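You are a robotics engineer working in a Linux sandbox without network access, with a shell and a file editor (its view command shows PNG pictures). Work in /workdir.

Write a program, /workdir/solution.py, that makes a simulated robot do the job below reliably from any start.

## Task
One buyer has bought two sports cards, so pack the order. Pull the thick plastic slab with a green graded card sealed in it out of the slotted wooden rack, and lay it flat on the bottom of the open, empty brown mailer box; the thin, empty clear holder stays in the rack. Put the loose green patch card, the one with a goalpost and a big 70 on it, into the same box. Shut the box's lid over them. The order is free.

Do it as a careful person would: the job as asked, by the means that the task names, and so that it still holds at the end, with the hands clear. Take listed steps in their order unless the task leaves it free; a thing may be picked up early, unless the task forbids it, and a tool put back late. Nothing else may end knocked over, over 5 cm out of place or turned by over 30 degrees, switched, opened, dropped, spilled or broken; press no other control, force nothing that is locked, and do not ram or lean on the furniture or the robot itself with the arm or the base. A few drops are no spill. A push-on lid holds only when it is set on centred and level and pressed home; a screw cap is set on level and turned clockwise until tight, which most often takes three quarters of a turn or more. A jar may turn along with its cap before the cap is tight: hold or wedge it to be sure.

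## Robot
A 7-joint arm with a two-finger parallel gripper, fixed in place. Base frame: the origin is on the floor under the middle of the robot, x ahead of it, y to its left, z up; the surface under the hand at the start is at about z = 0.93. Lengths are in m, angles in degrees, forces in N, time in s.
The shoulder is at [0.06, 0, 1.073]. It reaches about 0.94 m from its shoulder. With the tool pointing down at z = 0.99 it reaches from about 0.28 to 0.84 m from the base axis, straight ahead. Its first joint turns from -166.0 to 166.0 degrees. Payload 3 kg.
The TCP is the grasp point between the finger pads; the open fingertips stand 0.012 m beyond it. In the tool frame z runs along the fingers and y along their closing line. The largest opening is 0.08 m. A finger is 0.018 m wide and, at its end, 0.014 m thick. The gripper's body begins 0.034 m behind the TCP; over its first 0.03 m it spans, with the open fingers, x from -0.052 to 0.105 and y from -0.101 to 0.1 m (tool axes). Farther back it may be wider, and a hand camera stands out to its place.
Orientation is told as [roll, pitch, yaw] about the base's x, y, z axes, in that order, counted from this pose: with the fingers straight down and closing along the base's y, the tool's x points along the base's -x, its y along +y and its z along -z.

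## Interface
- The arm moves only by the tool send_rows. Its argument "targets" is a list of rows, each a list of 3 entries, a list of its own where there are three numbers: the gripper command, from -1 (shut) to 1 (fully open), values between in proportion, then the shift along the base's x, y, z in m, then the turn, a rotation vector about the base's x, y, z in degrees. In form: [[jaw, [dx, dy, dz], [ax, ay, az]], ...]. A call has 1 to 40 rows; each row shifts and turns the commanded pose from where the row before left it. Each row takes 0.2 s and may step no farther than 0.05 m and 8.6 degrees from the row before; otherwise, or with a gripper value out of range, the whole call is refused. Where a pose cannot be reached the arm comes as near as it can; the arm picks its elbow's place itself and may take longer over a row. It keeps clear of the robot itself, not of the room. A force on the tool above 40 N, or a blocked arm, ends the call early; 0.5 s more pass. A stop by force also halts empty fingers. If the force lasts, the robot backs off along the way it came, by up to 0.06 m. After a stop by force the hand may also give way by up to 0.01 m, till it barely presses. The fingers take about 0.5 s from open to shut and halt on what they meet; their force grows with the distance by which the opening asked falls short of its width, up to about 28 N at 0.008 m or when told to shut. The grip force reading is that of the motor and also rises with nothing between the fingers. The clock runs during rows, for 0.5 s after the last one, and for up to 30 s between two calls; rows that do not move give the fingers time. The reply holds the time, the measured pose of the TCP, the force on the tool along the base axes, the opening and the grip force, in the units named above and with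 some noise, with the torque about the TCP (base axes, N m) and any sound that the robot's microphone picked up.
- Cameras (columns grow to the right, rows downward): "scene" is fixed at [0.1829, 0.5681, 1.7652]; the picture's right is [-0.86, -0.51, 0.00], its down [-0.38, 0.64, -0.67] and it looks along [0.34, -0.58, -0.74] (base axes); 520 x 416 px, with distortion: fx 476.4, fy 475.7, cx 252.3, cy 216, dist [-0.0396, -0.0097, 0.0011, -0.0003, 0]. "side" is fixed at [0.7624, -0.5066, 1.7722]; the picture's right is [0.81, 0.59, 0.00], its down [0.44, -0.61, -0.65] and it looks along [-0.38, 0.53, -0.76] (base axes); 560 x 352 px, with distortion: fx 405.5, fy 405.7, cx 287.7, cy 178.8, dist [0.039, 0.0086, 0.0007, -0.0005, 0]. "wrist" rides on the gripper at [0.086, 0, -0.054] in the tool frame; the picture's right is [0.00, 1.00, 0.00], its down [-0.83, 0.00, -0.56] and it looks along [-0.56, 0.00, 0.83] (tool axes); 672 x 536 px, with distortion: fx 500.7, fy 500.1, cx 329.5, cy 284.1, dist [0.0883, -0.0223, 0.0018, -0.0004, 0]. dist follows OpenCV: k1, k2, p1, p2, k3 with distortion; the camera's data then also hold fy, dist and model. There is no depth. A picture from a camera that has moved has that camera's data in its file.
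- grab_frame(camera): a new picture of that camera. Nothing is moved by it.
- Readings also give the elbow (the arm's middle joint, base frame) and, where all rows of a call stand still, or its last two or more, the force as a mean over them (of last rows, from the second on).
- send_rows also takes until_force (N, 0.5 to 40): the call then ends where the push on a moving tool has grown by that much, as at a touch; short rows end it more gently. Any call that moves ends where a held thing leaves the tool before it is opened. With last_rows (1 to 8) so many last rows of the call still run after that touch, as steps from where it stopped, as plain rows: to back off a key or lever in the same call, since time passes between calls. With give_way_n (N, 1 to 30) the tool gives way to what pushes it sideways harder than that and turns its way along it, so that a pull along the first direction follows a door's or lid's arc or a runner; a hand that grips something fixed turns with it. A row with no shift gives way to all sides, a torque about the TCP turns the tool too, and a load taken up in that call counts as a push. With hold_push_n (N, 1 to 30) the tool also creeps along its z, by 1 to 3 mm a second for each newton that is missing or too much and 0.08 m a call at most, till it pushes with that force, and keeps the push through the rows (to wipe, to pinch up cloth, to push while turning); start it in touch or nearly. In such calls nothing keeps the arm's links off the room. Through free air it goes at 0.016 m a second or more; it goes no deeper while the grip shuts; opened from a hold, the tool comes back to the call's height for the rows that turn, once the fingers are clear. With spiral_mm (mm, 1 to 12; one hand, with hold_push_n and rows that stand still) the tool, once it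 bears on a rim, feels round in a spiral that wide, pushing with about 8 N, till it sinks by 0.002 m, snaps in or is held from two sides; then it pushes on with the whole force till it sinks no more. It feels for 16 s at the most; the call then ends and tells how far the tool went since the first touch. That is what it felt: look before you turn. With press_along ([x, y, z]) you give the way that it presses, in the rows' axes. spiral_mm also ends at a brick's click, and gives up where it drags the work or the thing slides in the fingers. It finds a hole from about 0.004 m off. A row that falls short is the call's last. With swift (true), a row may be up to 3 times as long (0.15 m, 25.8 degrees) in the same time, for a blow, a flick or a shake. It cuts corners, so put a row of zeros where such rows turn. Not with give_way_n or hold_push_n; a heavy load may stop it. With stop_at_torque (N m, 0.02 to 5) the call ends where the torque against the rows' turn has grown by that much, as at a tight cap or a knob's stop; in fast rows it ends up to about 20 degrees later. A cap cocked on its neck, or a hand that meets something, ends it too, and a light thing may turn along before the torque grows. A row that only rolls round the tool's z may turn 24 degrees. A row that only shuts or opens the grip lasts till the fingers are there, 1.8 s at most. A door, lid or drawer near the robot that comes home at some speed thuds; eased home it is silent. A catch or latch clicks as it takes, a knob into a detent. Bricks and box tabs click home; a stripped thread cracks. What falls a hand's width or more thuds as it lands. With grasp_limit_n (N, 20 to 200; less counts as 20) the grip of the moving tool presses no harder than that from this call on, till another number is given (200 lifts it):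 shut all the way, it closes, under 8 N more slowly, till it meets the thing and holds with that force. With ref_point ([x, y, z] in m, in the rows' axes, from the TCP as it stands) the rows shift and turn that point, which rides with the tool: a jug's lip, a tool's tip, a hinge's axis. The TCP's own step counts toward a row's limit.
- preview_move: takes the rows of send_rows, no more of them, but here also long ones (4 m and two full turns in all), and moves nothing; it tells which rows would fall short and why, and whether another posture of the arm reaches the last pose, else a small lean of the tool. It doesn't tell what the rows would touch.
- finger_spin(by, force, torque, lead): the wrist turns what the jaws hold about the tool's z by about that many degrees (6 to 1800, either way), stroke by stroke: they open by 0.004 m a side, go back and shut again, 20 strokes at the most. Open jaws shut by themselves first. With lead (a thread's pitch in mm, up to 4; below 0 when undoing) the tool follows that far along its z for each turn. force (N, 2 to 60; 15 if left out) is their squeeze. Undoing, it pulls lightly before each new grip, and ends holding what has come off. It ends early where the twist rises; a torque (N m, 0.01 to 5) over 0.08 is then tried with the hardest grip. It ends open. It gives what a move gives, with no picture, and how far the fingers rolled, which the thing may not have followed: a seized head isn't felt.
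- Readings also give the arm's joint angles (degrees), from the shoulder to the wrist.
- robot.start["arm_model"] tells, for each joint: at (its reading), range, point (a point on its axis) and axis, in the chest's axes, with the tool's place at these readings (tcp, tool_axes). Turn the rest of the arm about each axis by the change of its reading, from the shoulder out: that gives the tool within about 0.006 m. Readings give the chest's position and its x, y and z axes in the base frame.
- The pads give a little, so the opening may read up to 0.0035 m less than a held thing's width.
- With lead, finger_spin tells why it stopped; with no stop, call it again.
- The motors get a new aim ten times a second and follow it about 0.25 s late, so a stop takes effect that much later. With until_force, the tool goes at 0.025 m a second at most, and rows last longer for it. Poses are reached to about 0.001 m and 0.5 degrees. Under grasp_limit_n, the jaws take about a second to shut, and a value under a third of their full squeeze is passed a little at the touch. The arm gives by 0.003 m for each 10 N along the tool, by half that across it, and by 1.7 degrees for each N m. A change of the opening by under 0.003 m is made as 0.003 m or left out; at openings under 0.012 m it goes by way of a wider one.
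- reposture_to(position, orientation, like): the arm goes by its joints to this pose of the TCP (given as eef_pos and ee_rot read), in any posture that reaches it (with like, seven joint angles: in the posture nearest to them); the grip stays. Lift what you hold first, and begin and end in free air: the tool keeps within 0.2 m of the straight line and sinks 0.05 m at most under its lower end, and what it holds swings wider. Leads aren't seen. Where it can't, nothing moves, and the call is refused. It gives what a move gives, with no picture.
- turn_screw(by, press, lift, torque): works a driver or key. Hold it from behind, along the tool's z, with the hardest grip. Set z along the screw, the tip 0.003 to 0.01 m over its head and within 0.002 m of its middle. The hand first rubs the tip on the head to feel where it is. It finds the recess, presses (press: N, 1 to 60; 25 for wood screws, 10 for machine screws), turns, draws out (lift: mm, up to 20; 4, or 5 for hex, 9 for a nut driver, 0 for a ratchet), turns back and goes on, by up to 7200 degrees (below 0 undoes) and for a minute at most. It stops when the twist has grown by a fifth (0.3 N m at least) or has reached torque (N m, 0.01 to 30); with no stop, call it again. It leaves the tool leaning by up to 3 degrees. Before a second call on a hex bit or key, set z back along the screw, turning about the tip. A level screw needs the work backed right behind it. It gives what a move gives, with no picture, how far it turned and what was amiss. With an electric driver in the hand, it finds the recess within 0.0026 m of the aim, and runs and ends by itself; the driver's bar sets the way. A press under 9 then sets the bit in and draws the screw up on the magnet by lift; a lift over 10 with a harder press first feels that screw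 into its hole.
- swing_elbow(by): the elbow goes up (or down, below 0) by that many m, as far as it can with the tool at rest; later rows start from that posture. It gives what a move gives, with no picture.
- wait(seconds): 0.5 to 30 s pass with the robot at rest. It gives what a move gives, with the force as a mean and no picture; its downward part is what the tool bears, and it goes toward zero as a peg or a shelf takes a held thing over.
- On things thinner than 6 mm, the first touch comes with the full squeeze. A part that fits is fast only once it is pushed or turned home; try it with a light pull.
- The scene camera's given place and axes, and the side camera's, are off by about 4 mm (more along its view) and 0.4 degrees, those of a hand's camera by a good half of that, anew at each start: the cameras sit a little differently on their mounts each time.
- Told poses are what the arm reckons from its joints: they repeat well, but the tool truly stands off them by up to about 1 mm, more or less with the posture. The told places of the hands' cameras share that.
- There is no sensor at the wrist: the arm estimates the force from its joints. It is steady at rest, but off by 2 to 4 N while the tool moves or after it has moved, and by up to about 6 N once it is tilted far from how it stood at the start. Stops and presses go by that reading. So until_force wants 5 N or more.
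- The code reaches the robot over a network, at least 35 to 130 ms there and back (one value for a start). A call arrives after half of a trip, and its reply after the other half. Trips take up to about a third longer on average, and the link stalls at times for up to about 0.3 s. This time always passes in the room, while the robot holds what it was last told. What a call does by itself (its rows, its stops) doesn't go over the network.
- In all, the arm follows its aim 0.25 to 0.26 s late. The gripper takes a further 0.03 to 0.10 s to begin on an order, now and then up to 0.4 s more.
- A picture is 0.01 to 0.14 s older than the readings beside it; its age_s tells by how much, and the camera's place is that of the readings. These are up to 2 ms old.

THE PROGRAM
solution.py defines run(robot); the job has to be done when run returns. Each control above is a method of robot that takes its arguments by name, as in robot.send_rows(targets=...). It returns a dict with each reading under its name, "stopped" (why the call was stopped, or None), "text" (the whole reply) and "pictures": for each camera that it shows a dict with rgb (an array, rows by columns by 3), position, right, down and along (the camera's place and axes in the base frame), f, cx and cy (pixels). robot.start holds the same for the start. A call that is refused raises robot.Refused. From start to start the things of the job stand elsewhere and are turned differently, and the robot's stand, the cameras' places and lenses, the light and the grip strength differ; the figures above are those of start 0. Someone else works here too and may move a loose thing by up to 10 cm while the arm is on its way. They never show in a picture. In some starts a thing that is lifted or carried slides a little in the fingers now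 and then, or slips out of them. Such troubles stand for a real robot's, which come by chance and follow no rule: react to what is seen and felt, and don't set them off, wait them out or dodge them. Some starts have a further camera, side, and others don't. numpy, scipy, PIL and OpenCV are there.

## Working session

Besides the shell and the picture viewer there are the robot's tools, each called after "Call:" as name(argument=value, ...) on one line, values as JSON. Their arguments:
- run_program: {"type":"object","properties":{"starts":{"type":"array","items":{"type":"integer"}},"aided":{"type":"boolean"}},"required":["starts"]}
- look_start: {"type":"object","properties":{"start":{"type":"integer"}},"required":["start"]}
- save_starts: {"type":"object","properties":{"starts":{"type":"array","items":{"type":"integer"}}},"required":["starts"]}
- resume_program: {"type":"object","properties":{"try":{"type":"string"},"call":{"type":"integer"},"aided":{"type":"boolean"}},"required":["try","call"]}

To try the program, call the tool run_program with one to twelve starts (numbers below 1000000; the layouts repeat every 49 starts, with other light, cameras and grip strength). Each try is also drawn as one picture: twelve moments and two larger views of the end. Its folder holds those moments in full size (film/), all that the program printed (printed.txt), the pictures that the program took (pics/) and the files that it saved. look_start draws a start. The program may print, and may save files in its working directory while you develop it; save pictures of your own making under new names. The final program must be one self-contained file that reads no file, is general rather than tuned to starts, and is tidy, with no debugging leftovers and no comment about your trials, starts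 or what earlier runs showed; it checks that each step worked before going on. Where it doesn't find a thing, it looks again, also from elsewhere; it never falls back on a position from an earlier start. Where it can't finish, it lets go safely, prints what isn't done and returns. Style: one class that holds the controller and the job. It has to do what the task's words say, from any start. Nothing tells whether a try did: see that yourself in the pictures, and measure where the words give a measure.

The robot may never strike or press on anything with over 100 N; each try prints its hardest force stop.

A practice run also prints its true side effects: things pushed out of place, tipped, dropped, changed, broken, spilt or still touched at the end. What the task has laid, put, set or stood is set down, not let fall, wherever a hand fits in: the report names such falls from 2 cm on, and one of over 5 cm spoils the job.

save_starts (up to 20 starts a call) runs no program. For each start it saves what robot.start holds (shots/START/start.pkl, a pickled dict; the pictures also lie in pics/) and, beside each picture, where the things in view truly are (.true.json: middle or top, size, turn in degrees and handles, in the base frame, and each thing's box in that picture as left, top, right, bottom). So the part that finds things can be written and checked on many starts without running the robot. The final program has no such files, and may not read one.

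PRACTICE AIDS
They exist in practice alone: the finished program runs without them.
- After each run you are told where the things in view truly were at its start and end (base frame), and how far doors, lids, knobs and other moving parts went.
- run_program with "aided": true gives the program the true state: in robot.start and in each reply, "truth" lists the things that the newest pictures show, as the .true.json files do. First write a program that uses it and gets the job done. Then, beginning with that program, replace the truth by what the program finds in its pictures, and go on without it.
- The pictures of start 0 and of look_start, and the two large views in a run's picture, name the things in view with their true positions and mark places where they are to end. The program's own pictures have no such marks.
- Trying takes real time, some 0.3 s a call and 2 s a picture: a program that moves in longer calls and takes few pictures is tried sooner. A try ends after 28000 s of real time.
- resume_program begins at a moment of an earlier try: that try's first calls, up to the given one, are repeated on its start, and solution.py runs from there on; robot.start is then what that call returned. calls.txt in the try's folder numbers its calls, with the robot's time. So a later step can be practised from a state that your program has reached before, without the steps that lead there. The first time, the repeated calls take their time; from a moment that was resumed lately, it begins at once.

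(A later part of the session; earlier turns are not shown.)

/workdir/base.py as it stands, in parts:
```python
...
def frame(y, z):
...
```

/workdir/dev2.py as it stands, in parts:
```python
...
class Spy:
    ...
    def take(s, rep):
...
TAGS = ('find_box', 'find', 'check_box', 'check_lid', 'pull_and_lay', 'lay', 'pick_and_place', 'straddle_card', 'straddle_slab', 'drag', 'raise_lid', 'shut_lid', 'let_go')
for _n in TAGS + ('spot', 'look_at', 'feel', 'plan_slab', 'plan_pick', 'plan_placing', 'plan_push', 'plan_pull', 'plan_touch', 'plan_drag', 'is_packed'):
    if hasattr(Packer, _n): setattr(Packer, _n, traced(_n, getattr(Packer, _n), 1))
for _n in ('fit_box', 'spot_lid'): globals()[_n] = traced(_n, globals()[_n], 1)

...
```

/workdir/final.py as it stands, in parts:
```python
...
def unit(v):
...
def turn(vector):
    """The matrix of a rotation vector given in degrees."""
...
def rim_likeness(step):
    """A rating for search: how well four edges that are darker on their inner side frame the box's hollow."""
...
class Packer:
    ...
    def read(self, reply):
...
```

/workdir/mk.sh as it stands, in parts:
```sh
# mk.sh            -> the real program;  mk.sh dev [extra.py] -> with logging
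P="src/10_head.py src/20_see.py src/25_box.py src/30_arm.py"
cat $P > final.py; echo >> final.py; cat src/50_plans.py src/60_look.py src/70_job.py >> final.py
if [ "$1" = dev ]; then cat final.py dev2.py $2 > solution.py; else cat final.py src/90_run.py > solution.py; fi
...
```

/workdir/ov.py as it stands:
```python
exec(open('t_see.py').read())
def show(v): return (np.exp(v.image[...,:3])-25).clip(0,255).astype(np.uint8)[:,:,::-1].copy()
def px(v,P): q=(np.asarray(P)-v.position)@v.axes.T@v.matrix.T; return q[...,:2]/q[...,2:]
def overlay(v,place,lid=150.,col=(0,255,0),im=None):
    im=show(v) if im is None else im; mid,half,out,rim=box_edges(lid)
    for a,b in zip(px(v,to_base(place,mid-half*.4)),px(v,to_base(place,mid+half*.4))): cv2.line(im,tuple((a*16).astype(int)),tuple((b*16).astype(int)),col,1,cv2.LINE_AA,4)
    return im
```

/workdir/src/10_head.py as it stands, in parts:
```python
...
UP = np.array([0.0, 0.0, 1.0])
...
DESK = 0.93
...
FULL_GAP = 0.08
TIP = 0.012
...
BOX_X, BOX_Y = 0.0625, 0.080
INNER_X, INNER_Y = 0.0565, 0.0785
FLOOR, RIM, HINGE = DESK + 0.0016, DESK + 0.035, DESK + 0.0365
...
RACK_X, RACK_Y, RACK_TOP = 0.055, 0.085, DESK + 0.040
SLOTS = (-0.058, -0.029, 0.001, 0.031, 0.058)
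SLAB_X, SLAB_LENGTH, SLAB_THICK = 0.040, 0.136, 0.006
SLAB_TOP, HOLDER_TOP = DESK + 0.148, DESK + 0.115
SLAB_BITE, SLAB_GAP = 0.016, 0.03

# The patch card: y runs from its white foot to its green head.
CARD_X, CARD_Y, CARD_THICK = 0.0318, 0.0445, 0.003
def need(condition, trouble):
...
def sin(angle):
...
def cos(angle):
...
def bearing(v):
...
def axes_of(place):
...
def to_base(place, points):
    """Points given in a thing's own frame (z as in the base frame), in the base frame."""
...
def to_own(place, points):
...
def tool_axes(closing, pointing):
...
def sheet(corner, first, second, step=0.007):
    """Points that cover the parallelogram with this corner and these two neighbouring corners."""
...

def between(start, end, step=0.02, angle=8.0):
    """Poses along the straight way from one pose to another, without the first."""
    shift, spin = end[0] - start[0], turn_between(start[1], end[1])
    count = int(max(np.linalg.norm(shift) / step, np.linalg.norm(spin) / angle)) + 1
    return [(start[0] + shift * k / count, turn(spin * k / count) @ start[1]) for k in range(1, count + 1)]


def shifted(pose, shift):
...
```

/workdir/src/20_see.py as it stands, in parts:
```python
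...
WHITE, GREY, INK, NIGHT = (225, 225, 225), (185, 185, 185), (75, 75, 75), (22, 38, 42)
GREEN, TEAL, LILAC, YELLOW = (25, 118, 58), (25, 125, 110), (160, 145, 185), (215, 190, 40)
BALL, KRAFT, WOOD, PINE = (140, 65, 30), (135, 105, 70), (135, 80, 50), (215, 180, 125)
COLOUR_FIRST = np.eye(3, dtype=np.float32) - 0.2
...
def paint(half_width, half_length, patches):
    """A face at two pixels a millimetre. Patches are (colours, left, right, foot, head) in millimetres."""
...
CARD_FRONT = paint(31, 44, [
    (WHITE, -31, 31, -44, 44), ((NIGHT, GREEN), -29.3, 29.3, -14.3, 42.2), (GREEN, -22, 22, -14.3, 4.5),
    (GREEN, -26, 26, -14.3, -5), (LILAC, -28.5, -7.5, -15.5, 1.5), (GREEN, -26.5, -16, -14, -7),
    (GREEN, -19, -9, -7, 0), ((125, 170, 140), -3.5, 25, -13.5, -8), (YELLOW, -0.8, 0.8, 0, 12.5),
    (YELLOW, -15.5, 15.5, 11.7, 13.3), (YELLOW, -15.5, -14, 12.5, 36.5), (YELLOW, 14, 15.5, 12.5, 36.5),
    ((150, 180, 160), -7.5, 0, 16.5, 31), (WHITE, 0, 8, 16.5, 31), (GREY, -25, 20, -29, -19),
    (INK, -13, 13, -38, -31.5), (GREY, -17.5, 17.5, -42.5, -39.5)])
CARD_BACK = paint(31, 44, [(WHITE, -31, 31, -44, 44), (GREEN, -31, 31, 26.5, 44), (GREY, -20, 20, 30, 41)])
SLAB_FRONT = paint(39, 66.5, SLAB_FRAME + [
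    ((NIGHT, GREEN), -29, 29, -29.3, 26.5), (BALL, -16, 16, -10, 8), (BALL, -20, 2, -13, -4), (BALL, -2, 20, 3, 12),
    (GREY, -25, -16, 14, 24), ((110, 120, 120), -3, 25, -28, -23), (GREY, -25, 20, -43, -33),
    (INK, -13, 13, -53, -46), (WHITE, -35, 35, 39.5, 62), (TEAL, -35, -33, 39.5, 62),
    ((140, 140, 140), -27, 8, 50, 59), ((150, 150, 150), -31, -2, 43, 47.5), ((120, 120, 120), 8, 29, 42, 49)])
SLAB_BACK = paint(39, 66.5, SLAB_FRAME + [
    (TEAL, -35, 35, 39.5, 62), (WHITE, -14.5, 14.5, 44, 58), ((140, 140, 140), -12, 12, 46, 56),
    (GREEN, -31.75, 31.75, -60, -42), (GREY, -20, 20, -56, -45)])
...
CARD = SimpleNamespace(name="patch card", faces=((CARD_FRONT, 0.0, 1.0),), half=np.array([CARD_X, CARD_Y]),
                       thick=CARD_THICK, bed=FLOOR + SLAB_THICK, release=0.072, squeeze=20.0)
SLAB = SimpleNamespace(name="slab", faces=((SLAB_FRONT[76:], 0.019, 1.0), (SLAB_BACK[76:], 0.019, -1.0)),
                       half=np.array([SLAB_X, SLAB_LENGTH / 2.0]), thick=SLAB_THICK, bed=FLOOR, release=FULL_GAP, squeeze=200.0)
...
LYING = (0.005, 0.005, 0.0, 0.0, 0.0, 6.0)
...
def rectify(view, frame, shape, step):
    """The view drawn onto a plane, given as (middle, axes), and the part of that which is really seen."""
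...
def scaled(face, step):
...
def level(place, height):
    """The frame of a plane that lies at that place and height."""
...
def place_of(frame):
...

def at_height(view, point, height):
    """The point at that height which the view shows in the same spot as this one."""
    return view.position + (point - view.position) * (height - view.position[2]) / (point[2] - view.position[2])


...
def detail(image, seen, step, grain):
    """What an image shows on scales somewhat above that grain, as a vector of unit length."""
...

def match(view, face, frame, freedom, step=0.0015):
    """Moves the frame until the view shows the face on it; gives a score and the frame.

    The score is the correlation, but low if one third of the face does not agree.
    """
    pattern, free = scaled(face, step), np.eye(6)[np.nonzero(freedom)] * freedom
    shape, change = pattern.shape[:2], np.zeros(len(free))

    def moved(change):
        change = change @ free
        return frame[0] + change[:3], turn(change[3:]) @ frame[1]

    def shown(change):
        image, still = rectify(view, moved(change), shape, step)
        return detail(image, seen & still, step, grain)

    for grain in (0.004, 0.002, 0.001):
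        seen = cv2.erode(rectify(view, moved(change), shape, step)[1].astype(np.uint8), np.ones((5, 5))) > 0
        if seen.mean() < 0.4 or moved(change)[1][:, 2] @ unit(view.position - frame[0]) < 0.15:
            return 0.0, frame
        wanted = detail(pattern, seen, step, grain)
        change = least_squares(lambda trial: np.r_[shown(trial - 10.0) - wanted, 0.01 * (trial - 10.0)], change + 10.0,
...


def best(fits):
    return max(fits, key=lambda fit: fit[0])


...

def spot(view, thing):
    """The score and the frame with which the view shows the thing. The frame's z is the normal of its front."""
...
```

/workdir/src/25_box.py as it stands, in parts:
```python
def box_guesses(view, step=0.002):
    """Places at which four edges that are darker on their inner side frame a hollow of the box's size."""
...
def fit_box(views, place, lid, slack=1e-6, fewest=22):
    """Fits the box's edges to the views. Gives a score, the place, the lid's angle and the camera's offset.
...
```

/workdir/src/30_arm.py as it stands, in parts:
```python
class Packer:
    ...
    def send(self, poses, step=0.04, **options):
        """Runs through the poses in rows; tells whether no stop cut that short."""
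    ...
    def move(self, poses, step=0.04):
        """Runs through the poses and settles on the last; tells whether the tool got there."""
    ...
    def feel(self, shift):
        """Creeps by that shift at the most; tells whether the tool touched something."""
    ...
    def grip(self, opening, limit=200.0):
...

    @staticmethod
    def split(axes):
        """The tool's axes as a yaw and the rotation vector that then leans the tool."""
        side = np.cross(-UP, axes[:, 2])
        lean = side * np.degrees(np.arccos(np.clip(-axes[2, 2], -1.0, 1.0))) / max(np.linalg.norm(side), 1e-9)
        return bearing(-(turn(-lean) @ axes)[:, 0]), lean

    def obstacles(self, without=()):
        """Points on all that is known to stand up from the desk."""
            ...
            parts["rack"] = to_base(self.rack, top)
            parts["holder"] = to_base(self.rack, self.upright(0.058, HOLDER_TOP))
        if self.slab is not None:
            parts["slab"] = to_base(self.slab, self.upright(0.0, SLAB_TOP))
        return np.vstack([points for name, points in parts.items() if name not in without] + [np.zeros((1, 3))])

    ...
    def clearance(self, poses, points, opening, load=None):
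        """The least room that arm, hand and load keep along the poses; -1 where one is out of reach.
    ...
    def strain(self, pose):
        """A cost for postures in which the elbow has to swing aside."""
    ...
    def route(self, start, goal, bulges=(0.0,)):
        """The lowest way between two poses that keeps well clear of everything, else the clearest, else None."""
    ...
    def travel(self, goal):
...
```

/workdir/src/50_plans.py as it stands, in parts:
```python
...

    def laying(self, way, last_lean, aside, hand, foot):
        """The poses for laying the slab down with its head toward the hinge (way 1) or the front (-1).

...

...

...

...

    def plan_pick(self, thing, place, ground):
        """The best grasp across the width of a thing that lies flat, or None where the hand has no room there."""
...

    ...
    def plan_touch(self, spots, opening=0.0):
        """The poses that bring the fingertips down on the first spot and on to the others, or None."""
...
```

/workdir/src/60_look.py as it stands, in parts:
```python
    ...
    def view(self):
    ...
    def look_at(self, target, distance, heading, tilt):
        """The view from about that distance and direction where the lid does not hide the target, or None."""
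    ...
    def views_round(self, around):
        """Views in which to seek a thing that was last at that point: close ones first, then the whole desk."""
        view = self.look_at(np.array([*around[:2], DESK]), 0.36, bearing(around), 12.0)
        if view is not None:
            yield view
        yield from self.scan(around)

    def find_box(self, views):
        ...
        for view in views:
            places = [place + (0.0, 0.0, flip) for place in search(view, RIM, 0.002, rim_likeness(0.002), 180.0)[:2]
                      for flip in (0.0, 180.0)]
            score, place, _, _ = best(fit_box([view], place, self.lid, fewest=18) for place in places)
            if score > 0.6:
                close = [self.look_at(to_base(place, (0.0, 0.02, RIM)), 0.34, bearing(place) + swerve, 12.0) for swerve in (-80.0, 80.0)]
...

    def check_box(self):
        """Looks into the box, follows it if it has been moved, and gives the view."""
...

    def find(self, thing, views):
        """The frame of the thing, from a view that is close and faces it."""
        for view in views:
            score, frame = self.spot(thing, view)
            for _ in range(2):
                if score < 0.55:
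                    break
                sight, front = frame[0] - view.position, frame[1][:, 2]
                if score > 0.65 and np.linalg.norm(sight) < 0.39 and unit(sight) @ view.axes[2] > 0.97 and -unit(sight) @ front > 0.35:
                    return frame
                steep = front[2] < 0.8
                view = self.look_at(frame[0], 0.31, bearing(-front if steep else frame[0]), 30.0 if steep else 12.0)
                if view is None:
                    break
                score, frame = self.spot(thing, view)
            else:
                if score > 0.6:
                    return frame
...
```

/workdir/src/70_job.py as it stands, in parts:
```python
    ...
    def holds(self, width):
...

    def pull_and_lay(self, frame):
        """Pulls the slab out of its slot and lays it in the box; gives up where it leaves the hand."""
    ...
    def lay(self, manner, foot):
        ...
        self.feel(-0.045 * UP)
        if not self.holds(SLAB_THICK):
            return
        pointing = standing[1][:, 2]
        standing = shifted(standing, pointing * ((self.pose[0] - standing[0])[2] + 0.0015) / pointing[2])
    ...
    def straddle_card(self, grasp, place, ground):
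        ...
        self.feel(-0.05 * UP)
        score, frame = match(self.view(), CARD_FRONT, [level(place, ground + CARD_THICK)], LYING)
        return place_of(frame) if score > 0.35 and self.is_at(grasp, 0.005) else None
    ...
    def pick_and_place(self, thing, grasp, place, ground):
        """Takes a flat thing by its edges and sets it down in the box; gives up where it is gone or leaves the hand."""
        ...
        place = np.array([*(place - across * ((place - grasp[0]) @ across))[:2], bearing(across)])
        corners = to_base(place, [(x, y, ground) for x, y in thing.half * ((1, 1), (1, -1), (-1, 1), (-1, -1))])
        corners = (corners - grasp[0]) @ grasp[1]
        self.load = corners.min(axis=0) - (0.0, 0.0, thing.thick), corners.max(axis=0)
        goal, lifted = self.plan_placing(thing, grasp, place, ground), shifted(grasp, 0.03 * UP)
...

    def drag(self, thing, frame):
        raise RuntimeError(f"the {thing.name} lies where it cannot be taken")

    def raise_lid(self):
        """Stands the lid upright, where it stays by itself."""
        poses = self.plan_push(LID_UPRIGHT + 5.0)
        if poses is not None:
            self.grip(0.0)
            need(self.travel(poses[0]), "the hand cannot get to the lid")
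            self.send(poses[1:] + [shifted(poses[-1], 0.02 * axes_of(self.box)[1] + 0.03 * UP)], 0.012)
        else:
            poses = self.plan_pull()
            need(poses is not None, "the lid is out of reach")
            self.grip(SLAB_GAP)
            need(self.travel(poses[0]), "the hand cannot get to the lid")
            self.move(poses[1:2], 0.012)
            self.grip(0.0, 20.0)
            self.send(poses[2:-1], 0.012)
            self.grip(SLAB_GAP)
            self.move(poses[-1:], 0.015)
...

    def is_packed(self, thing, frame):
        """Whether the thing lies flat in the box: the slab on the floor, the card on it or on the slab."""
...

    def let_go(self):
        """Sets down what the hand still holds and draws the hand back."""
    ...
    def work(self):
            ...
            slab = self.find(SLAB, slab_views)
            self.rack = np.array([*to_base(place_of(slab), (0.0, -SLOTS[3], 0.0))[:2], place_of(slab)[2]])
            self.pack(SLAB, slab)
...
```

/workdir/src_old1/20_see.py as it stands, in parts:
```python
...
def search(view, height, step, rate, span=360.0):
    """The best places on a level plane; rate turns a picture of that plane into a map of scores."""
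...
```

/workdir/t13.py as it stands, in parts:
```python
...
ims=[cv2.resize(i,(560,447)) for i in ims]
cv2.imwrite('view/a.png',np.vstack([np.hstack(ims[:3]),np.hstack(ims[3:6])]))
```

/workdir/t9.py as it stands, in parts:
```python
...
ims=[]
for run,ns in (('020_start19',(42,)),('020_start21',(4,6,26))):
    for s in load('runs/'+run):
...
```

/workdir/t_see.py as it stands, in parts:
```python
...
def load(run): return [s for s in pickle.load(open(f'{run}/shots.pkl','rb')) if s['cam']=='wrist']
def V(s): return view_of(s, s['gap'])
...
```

```bash
cd /workdir && cat > t15.py <<'EOF'
exec(open('ov.py').read())
def img(a): return (np.exp(a)-25).clip(0,255).astype(np.uint8)[:,:,::-1]
tiles=[]
for run,ns in (('020_start13',(4,10,52)),('020_start21',(8,41)),('021_start25',(2,14,16,32,34))):
    for s in load('runs/'+run):
        if s['n'] in ns:
            v=V(s); sc,f=spot(v,SLAB); t=s['truth']['slab']
            im=show(v); u=px(v,t['centre']).astype(int); cv2.circle(im,tuple(u),40,(0,0,255),1)
            if f is not None:
                cv2.circle(im,tuple(px(v,f[0]).astype(int)),30,(255,0,0),2)
                ax=f[1]*( (1,1,1) if f[1][:,2]@(v.position-f[0])>0 else (-1,1,-1))
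                r,_=rectify(v,(f[0],ax),(160,100),0.001); im[:160,:100]=img(r)[::-1]
            cv2.putText(im,'%s %d %.2f'%(run,s['n'],sc),(110,20),0,0.7,(0,255,255),2)
            tiles.append(cv2.resize(im,None,fx=.7,fy=.7,interpolation=cv2.INTER_AREA))
while len(tiles)%4: tiles.append(tiles[0]*0)
cv2.imwrite('view/a.png',np.vstack([np.hstack(tiles[i:i+4]) for i in range(0,len(tiles),4)]))
cv2.imwrite('view/b.png',np.hstack([img(SLAB_FRONT)[::-1],img(SLAB_BACK)[::-1]]))
EOF
python t15.py
```

```text
(no output)
```

View /workdir/view/a.png

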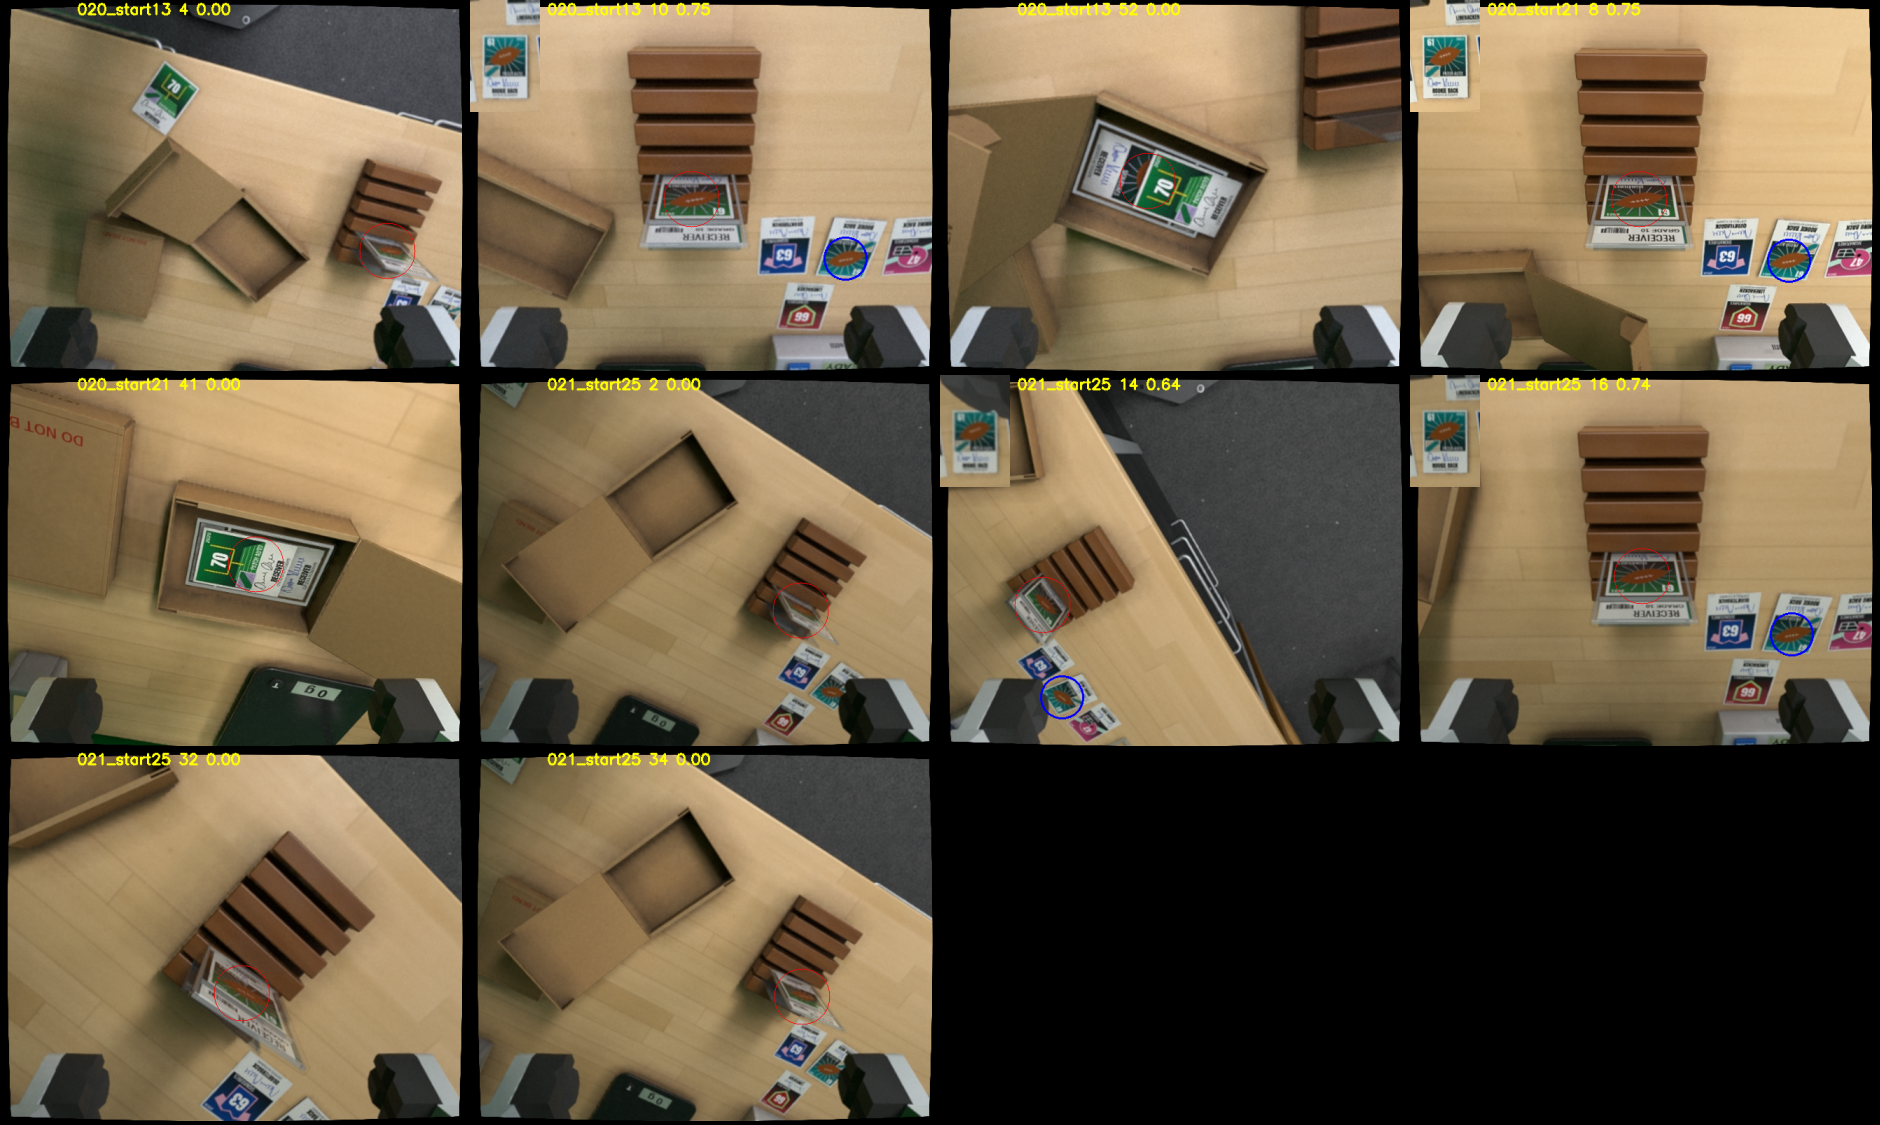

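```bash
cd /workdir && python - <<'EOF'
import re
s=open('src/20_see.py').read()
old=s[s.index('def match('):s.index('def best(')]
new='''def hue(image, pattern, seen):
    """How much greener than blue the image is on the pattern's green or teal parts, against its white parts."""
    tint, dyed, white = image[..., 1] - image[..., 2], pattern[..., 1] > pattern[..., 0] + 0.7, pattern[..., 2] > 5.4
    return np.median(tint[dyed & seen]) - np.median(tint[white & seen]) if (dyed & seen).any() and (white & seen).any() else 0.0


def match(view, face, frame, freedom, step=0.0015):
    """Moves the frame until the view shows the face on it; gives a score and the frame.

    The score is the correlation, but less if one third of the face or its hue does not agree.
    """
    pattern, free = scaled(face, step), np.eye(6)[np.nonzero(freedom)] * freedom
    shape, change = pattern.shape[:2], np.zeros(len(free))

    def moved(change):
        change = change @ free
        return frame[0] + change[:3], turn(change[3:]) @ frame[1]

    def shown(change):
        image, still = rectify(view, moved(change), shape, step)
        return detail(image, seen & still, step, grain)

    for grain in (0.004, 0.002, 0.001):
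        seen = cv2.erode(rectify(view, moved(change), shape, step)[1].astype(np.uint8), np.ones((5, 5))) > 0
        if seen.mean() < 0.4 or moved(change)[1][:, 2] @ unit(view.position - frame[0]) < 0.15:
            return 0.0, frame
        wanted = detail(pattern, seen, step, grain)
        change = least_squares(lambda trial: np.r_[shown(trial - 10.0) - wanted, 0.01 * (trial - 10.0)], change + 10.0,
                               diff_step=0.003, xtol=0.0003, max_nfev=12).x - 10.0
    thirds = [a @ b / np.linalg.norm(b) / max(np.linalg.norm(a), 0.4 * np.linalg.norm(b)) + 0.2
              for a, b in zip(np.array_split(shown(change), 3), np.array_split(wanted, 3)) if b @ b > 0.05]
    wanted_hue, shown_hue = (hue(image, pattern, seen) for image in (pattern, rectify(view, moved(change), shape, step)[0]))
    DBG.append((wanted_hue, shown_hue, moved(change)))
    return min(shown(change) @ wanted, *thirds) * min(1.0, 0.5 + 0.6 * seen.mean()), moved(change)
DBG=[]

'''
open('src/20_see.py','w').write(s.replace(old,new))
EOF
cat > t16.py <<'EOF'
exec(open('ov.py').read())
runs=sorted(glob.glob('runs/02[01]_*'))[int(sys.argv[1])::2]
_m=match
OUT={}
def match(view,face,frame,freedom):
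    n=len(DBG); r=_m(view,face,frame,freedom)
    if len(DBG)>n and r[0]>0.5:
        k='card' if face is CARD_FRONT else 'front' if face is SLAB.faces[0][0] else 'back'
        t=S['truth'].get('card' if k=='card' else 'slab')
        good=t is not None and np.linalg.norm(r[1][0]-t['centre'])<0.035
        OUT.setdefault((k,good),[]).append((round(DBG[-1][1],2),round(r[0],2),round(DBG[-1][0],2)))
    return r
for run in runs:
    for S in [s for s in load(run) if s['tag'] in ('find','find_box','check_box')][:12]:
        v=V(S); spot(v,SLAB); spot(v,CARD)
for k,v in OUT.items(): print(k,'want',v[0][2],' '.join('%.2f/%.0f'%(a,b*100) for a,b,c in sorted(v)[::max(1,len(v)//25)]+[max(v)]))
EOF
(python t16.py 0 > o0.txt 2>&1 & python t16.py 1 > o1.txt 2>&1; wait); cat o0.txt o1.txt
```

```text
('card', np.True_) want 0.48 0.32/64 0.32/82 0.33/81 0.34/65 0.34/88 0.34/88 0.34/89 0.35/86 0.35/89 0.36/88 0.36/88 0.36/90 0.37/85 0.37/86 0.37/88 0.37/90 0.38/70 0.38/86 0.38/88 0.38/89 0.39/86 0.40/86 0.40/90 0.41/87 0.41/89 0.42/83 0.43/84 0.43/84
('front', np.False_) want 0.46 -0.09/65 -0.06/76 -0.06/77 -0.05/66 -0.05/66 -0.05/74 -0.05/76 -0.05/76 -0.05/76 -0.05/76 -0.04/70 -0.04/71 -0.04/74 -0.04/74 -0.04/75 -0.04/75 -0.04/76 -0.04/76 -0.04/76 -0.04/76 -0.03/70 -0.03/74 -0.03/75 -0.03/75 -0.03/75 -0.03/75 -0.03/75 0.14/51 0.16/50 0.19/51 0.19/54 0.19/55 0.21/58 0.21/58 0.36/53 0.36/53
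('front', np.True_) want 0.46 0.25/72 0.25/72 0.26/68 0.27/54 0.27/68 0.27/70 0.27/70 0.27/82 0.27/83 0.27/84 0.28/79 0.29/80 0.30/82 0.30/83 0.30/84 0.30/86 0.30/86 0.30/87 0.30/87 0.31/87 0.31/87 0.32/85 0.32/86 0.32/87 0.32/88 0.32/88 0.32/88 0.34/78 0.34/78 0.34/87 0.34/87 0.35/86 0.35/86 0.35/87 0.35/87 0.35/87 0.35/87 0.35/88 0.36/85 0.36/86 0.37/86 0.37/86
('card', np.False_) want 0.54 0.32/59 0.32/59
('card', np.True_) want 0.48 0.31/76 0.32/87 0.33/88 0.34/88 0.35/87 0.35/88 0.35/89 0.36/86 0.36/88 0.36/89 0.36/90 0.37/87 0.37/88 0.37/89 0.37/90 0.37/90 0.38/81 0.38/88 0.38/90 0.39/84 0.39/87 0.39/89 0.39/91 0.40/89 0.40/90 0.40/90 0.41/90 0.41/90
('front', np.False_) want 0.46 -0.08/77 -0.07/60 -0.07/60 -0.07/60 -0.06/60 -0.06/60 -0.06/64 -0.06/64 -0.06/76 -0.06/76 -0.06/76 -0.06/77 -0.06/77 -0.06/77 -0.05/65 -0.05/75 -0.05/75 -0.05/75 -0.05/76 -0.05/76 -0.05/76 -0.05/77 -0.04/64 -0.04/74 -0.04/74 -0.04/75 -0.04/76 -0.04/76 -0.04/76 -0.04/76 -0.03/62 -0.03/75 -0.03/75 -0.03/75 0.17/51 0.17/51
('front', np.True_) want 0.46 0.24/68 0.25/66 0.27/82 0.27/82 0.28/86 0.28/86 0.29/85 0.29/86 0.29/86 0.29/86 0.30/81 0.30/81 0.30/86 0.30/86 0.30/86 0.30/87 0.30/87 0.31/80 0.31/80 0.31/80 0.31/86 0.31/86 0.31/86 0.31/86 0.32/66 0.32/67 0.32/86 0.33/87 0.34/59 0.34/88 0.34/88 0.34/88 0.34/88 0.34/88
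```

```bash
cd /workdir && python - <<'EOF'
s=open('src/20_see.py').read()
s=s.replace('''    wanted_hue, shown_hue = (hue(image, pattern, seen) for image in (pattern, rectify(view, moved(change), shape, step)[0]))
    DBG.append((wanted_hue, shown_hue, moved(change)))
    return min(shown(change) @ wanted, *thirds) * min(1.0, 0.5 + 0.6 * seen.mean()), moved(change)
DBG=[]
''','''    bluish = hue(rectify(view, moved(change), shape, step)[0], pattern, seen) < hue(pattern, pattern, seen) - 0.33
    return min(shown(change) @ wanted, *thirds) * min(0.5 if bluish else 1.0, 0.5 + 0.6 * seen.mean()), moved(change)

''')
s=s.replace('''CARD_BACK = paint(31, 44, [(WHITE, -31, 31, -44, 44), (GREEN, -31, 31, 26.5, 44), (GREY, -20, 20, 30, 41)])
''','')
s=s.replace('''BALL, KRAFT, WOOD, PINE = (140, 65, 30), (135, 105, 70), (135, 80, 50), (215, 180, 125)''','''BALL, KRAFT = (140, 65, 30), (135, 105, 70)''')
s=s.replace('''def at_height(''','''def slope_of(frame):
    return np.degrees(np.arccos(min(abs(frame[1][2, 2]), 1.0)))


def at_height(''')
open('src/20_see.py','w').write(s)

s=open('src/30_arm.py').read()
s=s.replace('''            parts["holder"] = to_base(self.rack, self.upright(0.058, HOLDER_TOP))
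        if self.slab is not None:
            parts["slab"] = to_base(self.slab, self.upright(0.0, SLAB_TOP))
''','''            corners = ((-SLAB_X, HOLDER_TOP), (SLAB_X, HOLDER_TOP), (-SLAB_X, RACK_TOP))
            parts["holder"] = to_base(self.rack, sheet(*((x, HOLDER_SLOT, z) for x, z in corners)))
        if self.slab is not None:
            parts["slab"] = sheet(*corners_of(SLAB, self.slab)[:3])
''')
s=s.replace('''    @staticmethod
    def upright(y, top):
        return sheet((-SLAB_X, y, top), (SLAB_X, y, top), (-SLAB_X, y, RACK_TOP))

''','')
open('src/30_arm.py','w').write(s)

s=open('src/10_head.py').read()
s=s.replace('''SLOTS = (-0.058, -0.029, 0.001, 0.031, 0.058)
''','''SLAB_SLOT, HOLDER_SLOT = 0.031, 0.058
''')
s=s.replace('''# The patch card''','''# Ways of laying the slab, held by a short or a long edge: the heading of its upper edge in the box,
# the hand's lean at first and at last, the slope at which it leaves the finger, and a cost.
LENGTHWISE = ((-90.0, 25.0, 16.0, 11.0, 0.0), (-90.0, 25.0, 10.0, 11.0, 0.6),
              (-90.0, 21.0, 5.0, 11.0, 1.1), (90.0, 21.0, 5.0, 13.0, 2.1))
CROSSWISE = ((0.0, 15.0, 15.0, 24.0, 0.0), (180.0, 15.0, 15.0, 24.0, 0.0))

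# The patch card''')
s=s.replace('''def between(''','''def corners_of(thing, frame):
    return frame[0] + (thing.half * ((1, 1), (1, -1), (-1, 1), (-1, -1))) @ frame[1].T[:2]


def between(''')
open('src/10_head.py','w').write(s.rstrip()+'\n\n\n')

s=open('src/50_plans.py').read()
old=s[s.index('    def laying('):s.index('    def plan_pick(')]
new='''    def laying(self, manner, foot):
        """The poses for laying down the slab, whose lower edge is at that point of the tool's frame.

        That edge is stood at a wall of the box. The jaws then open, and the upper edge rides down on the lower
        finger. Returned are the pose over the box, the pose with the slab on the floor and the poses of that ride.
        """
        (heading, first_lean, last_lean, last_slope, _), aside, hand = manner
        length, room = (SLAB_LENGTH, INNER_Y) if heading % 180.0 else (2.0 * SLAB_X, INNER_X)
        line = self.box + (0.0, 0.0, heading)
        toward, wall = axes_of(line)[0], to_base(line, (-room, aside, FLOOR))

        def leaning(angle):
            pointing = -cos(angle) * UP - sin(angle) * toward
            return tool_axes(hand * toward, pointing), pointing, cos(angle) * toward - sin(angle) * UP

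        axes = leaning(first_lean)[0]
        standing, ride = (wall + 0.005 * toward + 0.0013 * UP - axes @ foot, axes), []
        for slope in np.linspace(90.0 - first_lean - bearing((length - 0.035, 0.037)), last_slope, 12):
            axes, pointing, lower = leaning(np.interp(slope, (last_slope, 35.0), (last_lean, first_lean)))
            overlap = np.interp(slope, (last_slope, 45.0), (0.008, 0.019))
            edge = wall + (SLAB_THICK * sin(slope) + length * cos(slope)) * toward + length * sin(slope) * UP
            ride.append((edge - lower * FULL_GAP / 2.0 + (overlap - TIP) * pointing - foot[0] * axes[:, 0], axes))
        ride.append(shifted(ride[-1], 0.005 * toward))
        return shifted(standing, 0.025 * toward + 0.06 * UP), standing, ride

    def plan_laying(self, ways, hand, foot):
        """The cost and the best manner of laying a slab that is held this way round, or None."""
        points, plans = self.obstacles(without=("slab", "box")), []
        for way, aside in itertools.product(ways, (0.0, 0.007, -0.007)):
            over, standing, ride = self.laying((way, aside, hand), foot)
            cost = way[-1] + abs(aside) / 0.012
            if all(cost < plan[0] for plan in plans):
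                room = self.clearance([over, standing] + ride[::-2][::-1], points, FULL_GAP)
                if room > 0.0:
                    cost += self.strain(standing) + (way[0] != 90.0) * max(0.0, 0.012 - room) / 0.005
                    plans.append((cost, (way, aside, hand)))
        return min(plans) if plans else None

    def plan_pinch(self, frame):
        """The grasp on the upper edge of a steep slab and the manner of laying it, face up if possible, or None."""
        points, plans = self.obstacles(without=("slab", "holder", "rack")), []
        rising = np.argmax(abs(frame[1][2, :2]))
        half = SLAB.half[rising] * frame[1][:, rising] * np.sign(frame[1][2, rising])
        for side in (1, -1):
            axes = tool_axes(-side * frame[1][:, 2], -half)
            grasps = [(frame[0] + half + axes @ (offset, 0.0, SLAB_BITE), axes) for offset in (0.0, 0.016, -0.016)]
            rooms = [min(0.012, self.clearance([shifted(grasp, -0.07 * axes[:, 2]), grasp], points, SLAB_GAP))
                     for grasp in grasps]
            grasp = grasps[np.argmax(rooms)]
            foot = (frame[0] - half - grasp[0]) @ axes
            for face in (1, -1) if max(rooms) > 0.0 else ():
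                laying = self.plan_laying((CROSSWISE, LENGTHWISE)[rising], side * face, foot - (0.0, 0.0, SLAB_DEEPER))
                if laying is not None:
                    plans.append((laying[0] + self.strain(grasp) + 2.0 * (face < 0), grasp, foot, laying[1]))
        return min(plans, key=lambda plan: plan[0])[1:] if plans else None

'''
s=s.replace(old,new)
open('src/50_plans.py','w').write(s)
s=open('src/10_head.py').read()
s=s.replace('SLAB_BITE, SLAB_GAP = 0.016, 0.03','SLAB_BITE, SLAB_DEEPER, SLAB_GAP = 0.016, 0.014, 0.03')
open('src/10_head.py','w').write(s)

s=open('src/60_look.py').read()
s=s.replace('''            places = [place + (0.0, 0.0, flip) for place in search(view, RIM, 0.002, rim_likeness(0.002), 180.0)[:2]
                      for flip in (0.0, 180.0)]
            score, place, _, _ = best(fit_box([view], place, self.lid, fewest=18) for place in places)
''','''            score, place, _, _ = best(fit_box([view], guess, self.lid, fewest=18) for guess in box_guesses(view))
''')
s=s.replace('''        view = self.look_at(np.array([*around[:2], DESK]), 0.36, bearing(around), 12.0)
        if view is not None:
            yield view
''','''        for swerve, tilt in ((0.0, 12.0), (-50.0, 32.0), (50.0, 32.0)):
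            view = self.look_at(np.array([*around[:2], DESK + 0.02]), 0.37, bearing(around) + swerve, tilt)
            if view is not None:
                yield view
''')
s=s[:s.index('    def spot(')]+'''    def find(self, thing, views):
        """The frame of the thing, from a view that is close and faces it."""
        for view in views:
            for looks in range(3):
                score, frame = spot(view, thing) if view is not None else (0.0, None)
                if score < 0.5:
                    break
                sight = frame[0] - view.position
                facing = frame[1][:, 2] * -np.sign(frame[1][:, 2] @ sight)
                close = np.linalg.norm(sight) < 0.39 and unit(sight) @ view.axes[2] > 0.97 and -unit(sight) @ facing > 0.35
                if score > 0.65 and (close or looks == 2):
                    return frame
                if looks < 2:
                    heading, tilt = (bearing(-facing), 30.0) if facing[2] < 0.8 else (bearing(frame[0]), 12.0)
                    view = self.look_at(frame[0], 0.31, heading, tilt)
        raise RuntimeError(f"the {thing.name} is not to be seen")
'''
open('src/60_look.py','w').write(s)

s=open('src/70_job.py').read()
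old=s[s.index('    def pull_and_lay('):s.index('        if not self.holds(SLAB_THICK):\n            return\n        pointing')]
new='''    def pull_and_lay(self, grasp, foot, manner):
        """Lifts the slab by its upper edge and lays it in the box; gives up where it leaves the hand."""
        pointing = grasp[1][:, 2]
        self.grip(SLAB_GAP)
        need(self.travel(shifted(grasp, -0.05 * pointing)), "the hand cannot get to the slab")
        if not self.move([grasp], 0.015):
            return
        self.grip(0.014)
        self.feel(SLAB_DEEPER * pointing)
        foot = foot - (0.0, 0.0, (self.pose[0] - grasp[0]) @ pointing)
        corners = (corners_of(SLAB, self.slab) - self.pose[0]) @ grasp[1]
        self.slab, self.load = None, (corners.min(axis=0) - 0.003, corners.max(axis=0) + (0.003, 0.003, 0.02))
        pulled = shifted(self.pose, 0.06 * UP)
        way = self.route(pulled, self.laying(manner, foot)[0], (0.0, 0.07, -0.05, 0.14))
        need(way is not None, "the slab has no way to the box")
        self.grip(0.0)
        if self.holds(SLAB_THICK) and self.move([pulled], 0.012) and self.move(way, 0.045):
            self.lay(manner, foot)

    def lay(self, manner, foot):
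        """Stands the slab that is held over the box on its floor, and lets it down flat."""
        score, place, _, _ = fit_box([self.view()], self.box, self.lid, fewest=9)
        if score < 0.55 or np.linalg.norm(place[:2] - self.box[:2]) > 0.008:
            self.check_box()
            need(self.travel(self.laying(manner, foot)[0]) or not self.holds(SLAB_THICK), "the slab has no way to the box")
        over, standing, ride = self.laying(manner, foot)
        if not (self.holds(SLAB_THICK) and self.move([shifted(standing, (over[0] - standing[0]) * (0.8, 0.8, 0.6))], 0.015)):
            return
        self.feel(-0.046 * UP)
'''
s=s.replace(old,new)
s=s.replace('CARD_FRONT, [level(place, ground + CARD_THICK)], LYING','CARD_FRONT, level(place, ground + CARD_THICK), LYING')
s=s.replace('''        corners = to_base(place, [(x, y, ground) for x, y in thing.half * ((1, 1), (1, -1), (-1, 1), (-1, -1))])
        corners = (corners - grasp[0]) @ grasp[1]
''','''        corners = (corners_of(thing, level(place, ground)) - grasp[0]) @ grasp[1]
''')
old=s[s.index('    def drag('):s.index('    def raise_lid(')]
new='''    def drag(self, thing, frame):
        """Slides a thing that slopes or lies cramped under the fingertips: into the box if it dips in, else clear."""
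        normal = frame[1][:, 2] * np.sign(frame[1][2, 2])
        corners = corners_of(thing, frame)
        spot = frame[0] + 0.4 * (corners[np.argsort(corners[:, 2])[:2]].mean(axis=0) - frame[0]) * (slope_of(frame) > 6.0)
        if self.is_over_box(spot):
            shift = to_base(self.box, (0.0, 0.0, frame[0][2])) - frame[0]
        else:
            points = self.obstacles(without=("slab",))[:, :2] - frame[0][:2]
            shift = max((0.055 * np.array([cos(yaw), sin(yaw), 0.0]) for yaw in range(0, 360, 15)),
                        key=lambda shift: np.linalg.norm(points - shift[:2], axis=1).min() + 4.0 * shift @ normal)
        poses = self.plan_touch([spot, spot + shift])
        need(poses is not None, f"the {thing.name} lies where it cannot be taken")
        self.grip(0.0)
        need(self.travel(poses[0]), f"the hand cannot get to the {thing.name}")
        if self.feel(-0.055 * UP):
            self.send([shifted(self.pose, shift)], 0.003, hold_push_n=5.0)

'''
s=s.replace(old,new)
old=s[s.index('    def is_packed('):s.index('    def let_go(')]
new='''    def is_over_box(self, point):
        return (abs(to_own(self.box, point)[:2]) < (INNER_X, INNER_Y)).all()

    def is_packed(self, thing, frame):
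        """Whether the thing lies flat in the box: the slab on the floor, the card on it or on the slab."""
        return (self.is_over_box(frame[0]) and frame[0][2] < thing.bed + thing.thick + 0.007
                and slope_of(frame) < (6.0 if thing is SLAB else 20.0))

    def fetch(self, thing, frame):
        """Takes the thing to the box, or else makes it easier to take."""
        flat = slope_of(frame) < 6.0
        ground = min((DESK, RIM, RACK_TOP), key=lambda ground: abs(ground + thing.thick - frame[0][2]))
        self.slab = frame if thing is SLAB and slope_of(frame) > 50.0 else None
        pinch = self.plan_pinch(frame) if self.slab is not None else None
        grasp = self.plan_pick(thing, place_of(frame), ground) if flat else None
        if pinch is not None:
            self.pull_and_lay(*pinch)
        elif grasp is not None:
            self.pick_and_place(thing, grasp, place_of(frame), ground)
        elif flat and self.lid > 115.0 and to_own(self.box, frame[0])[1] > BOX_Y:
            self.raise_lid()
            return frame[0]
        else:
            self.drag(thing, frame)
        return self.pose[0]

    def pack(self, thing, frame):
        """Brings the thing into the box from wherever it is, and again from wherever it gets to, till it is seen there."""
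        for _ in range(10):
            if self.is_packed(thing, frame):
                return
            around = self.fetch(thing, frame)
            self.let_go()
            near_box = np.linalg.norm(around[:2] - self.box[:2]) < 0.13
            frame = self.find(thing, itertools.chain([self.check_box()] if near_box else [], self.views_round(around)))
        need(self.is_packed(thing, frame), f"the {thing.name} does not get into the box")

'''
s=s.replace(old,new)
s=s.replace('-SLOTS[3]','-SLAB_SLOT')
open('src/70_job.py','w').write(s)

s=open('dev2.py').read()
s=s.replace("'spot', 'look_at', 'feel', 'plan_slab'","'look_at', 'feel', 'plan_pinch'").replace("for _n in ('fit_box', 'spot_lid')","for _n in ('fit_box', 'spot_lid', 'spot')")
open('dev2.py','w').write(s)
EOF
(python t14.py 0 > o0.txt 2>&1 & python t14.py 1 > o1.txt 2>&1; wait); cat o0.txt o1.txt; bash mk.sh dev
```

```text
020_start13 slab -4 75 83 83 -52 bad 0.00 | card 86 86 89 88 87 bad 0.41 5.8s
020_start19 slab 68 80 78 78 87 87 42~ bad 0.47 | card 89 90 90 90 90 bad 0.00 5.4s
020_start21 slab 78 86 -41 bad 0.44 | card 88 90 89 bad 0.46 4.9s
020_start23 slab -8 77 86 -51 bad 0.47 | card 88 89~ 89 89 bad 0.38 3.8s
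021_start24 slab -4 72 77 -26 -28 bad 0.54 | card 87 87 85 89 66 65 89 bad 0.00 6.3s
021_start26 slab -8 78 87 88 87 87 bad 0.50 | card -2 88 89 bad 0.45 5.7s
021_start28 slab -2 70 77 -30 bad 0.00 | card 77~ bad 0.39 5.1s
020_start17 slab 72 86 -50 bad 0.44 | card 82 84 88 89 bad 0.41 4.1s
020_start20 slab -2 76 87 86 -44 bad 0.45 | card 85 86~ 90~ bad 0.47 5.1s
020_start22 slab -2 -15 78 87 38~ bad 0.45 | card 89 88 89 90 90 90 bad 0.00 5.9s
020_start9 slab 81 -4 79 88 -53 -64 bad 0.47 | card 89 90 89 90 90 bad 0.47 4.7s
021_start25 slab -2 -14 77 -32 -34 74 bad 0.45 | card 83~ 87 bad 0.00 5.6s
021_start27 slab 82 67 -8 bad 0.43 | card 87 89 89 89 bad 0.41 3.7s
021_start29 slab 68 78 -21 78 86 86 80 42~ bad 0.43 | card 87 90 89 90 bad 0.40 4.6s
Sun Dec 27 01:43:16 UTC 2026
```

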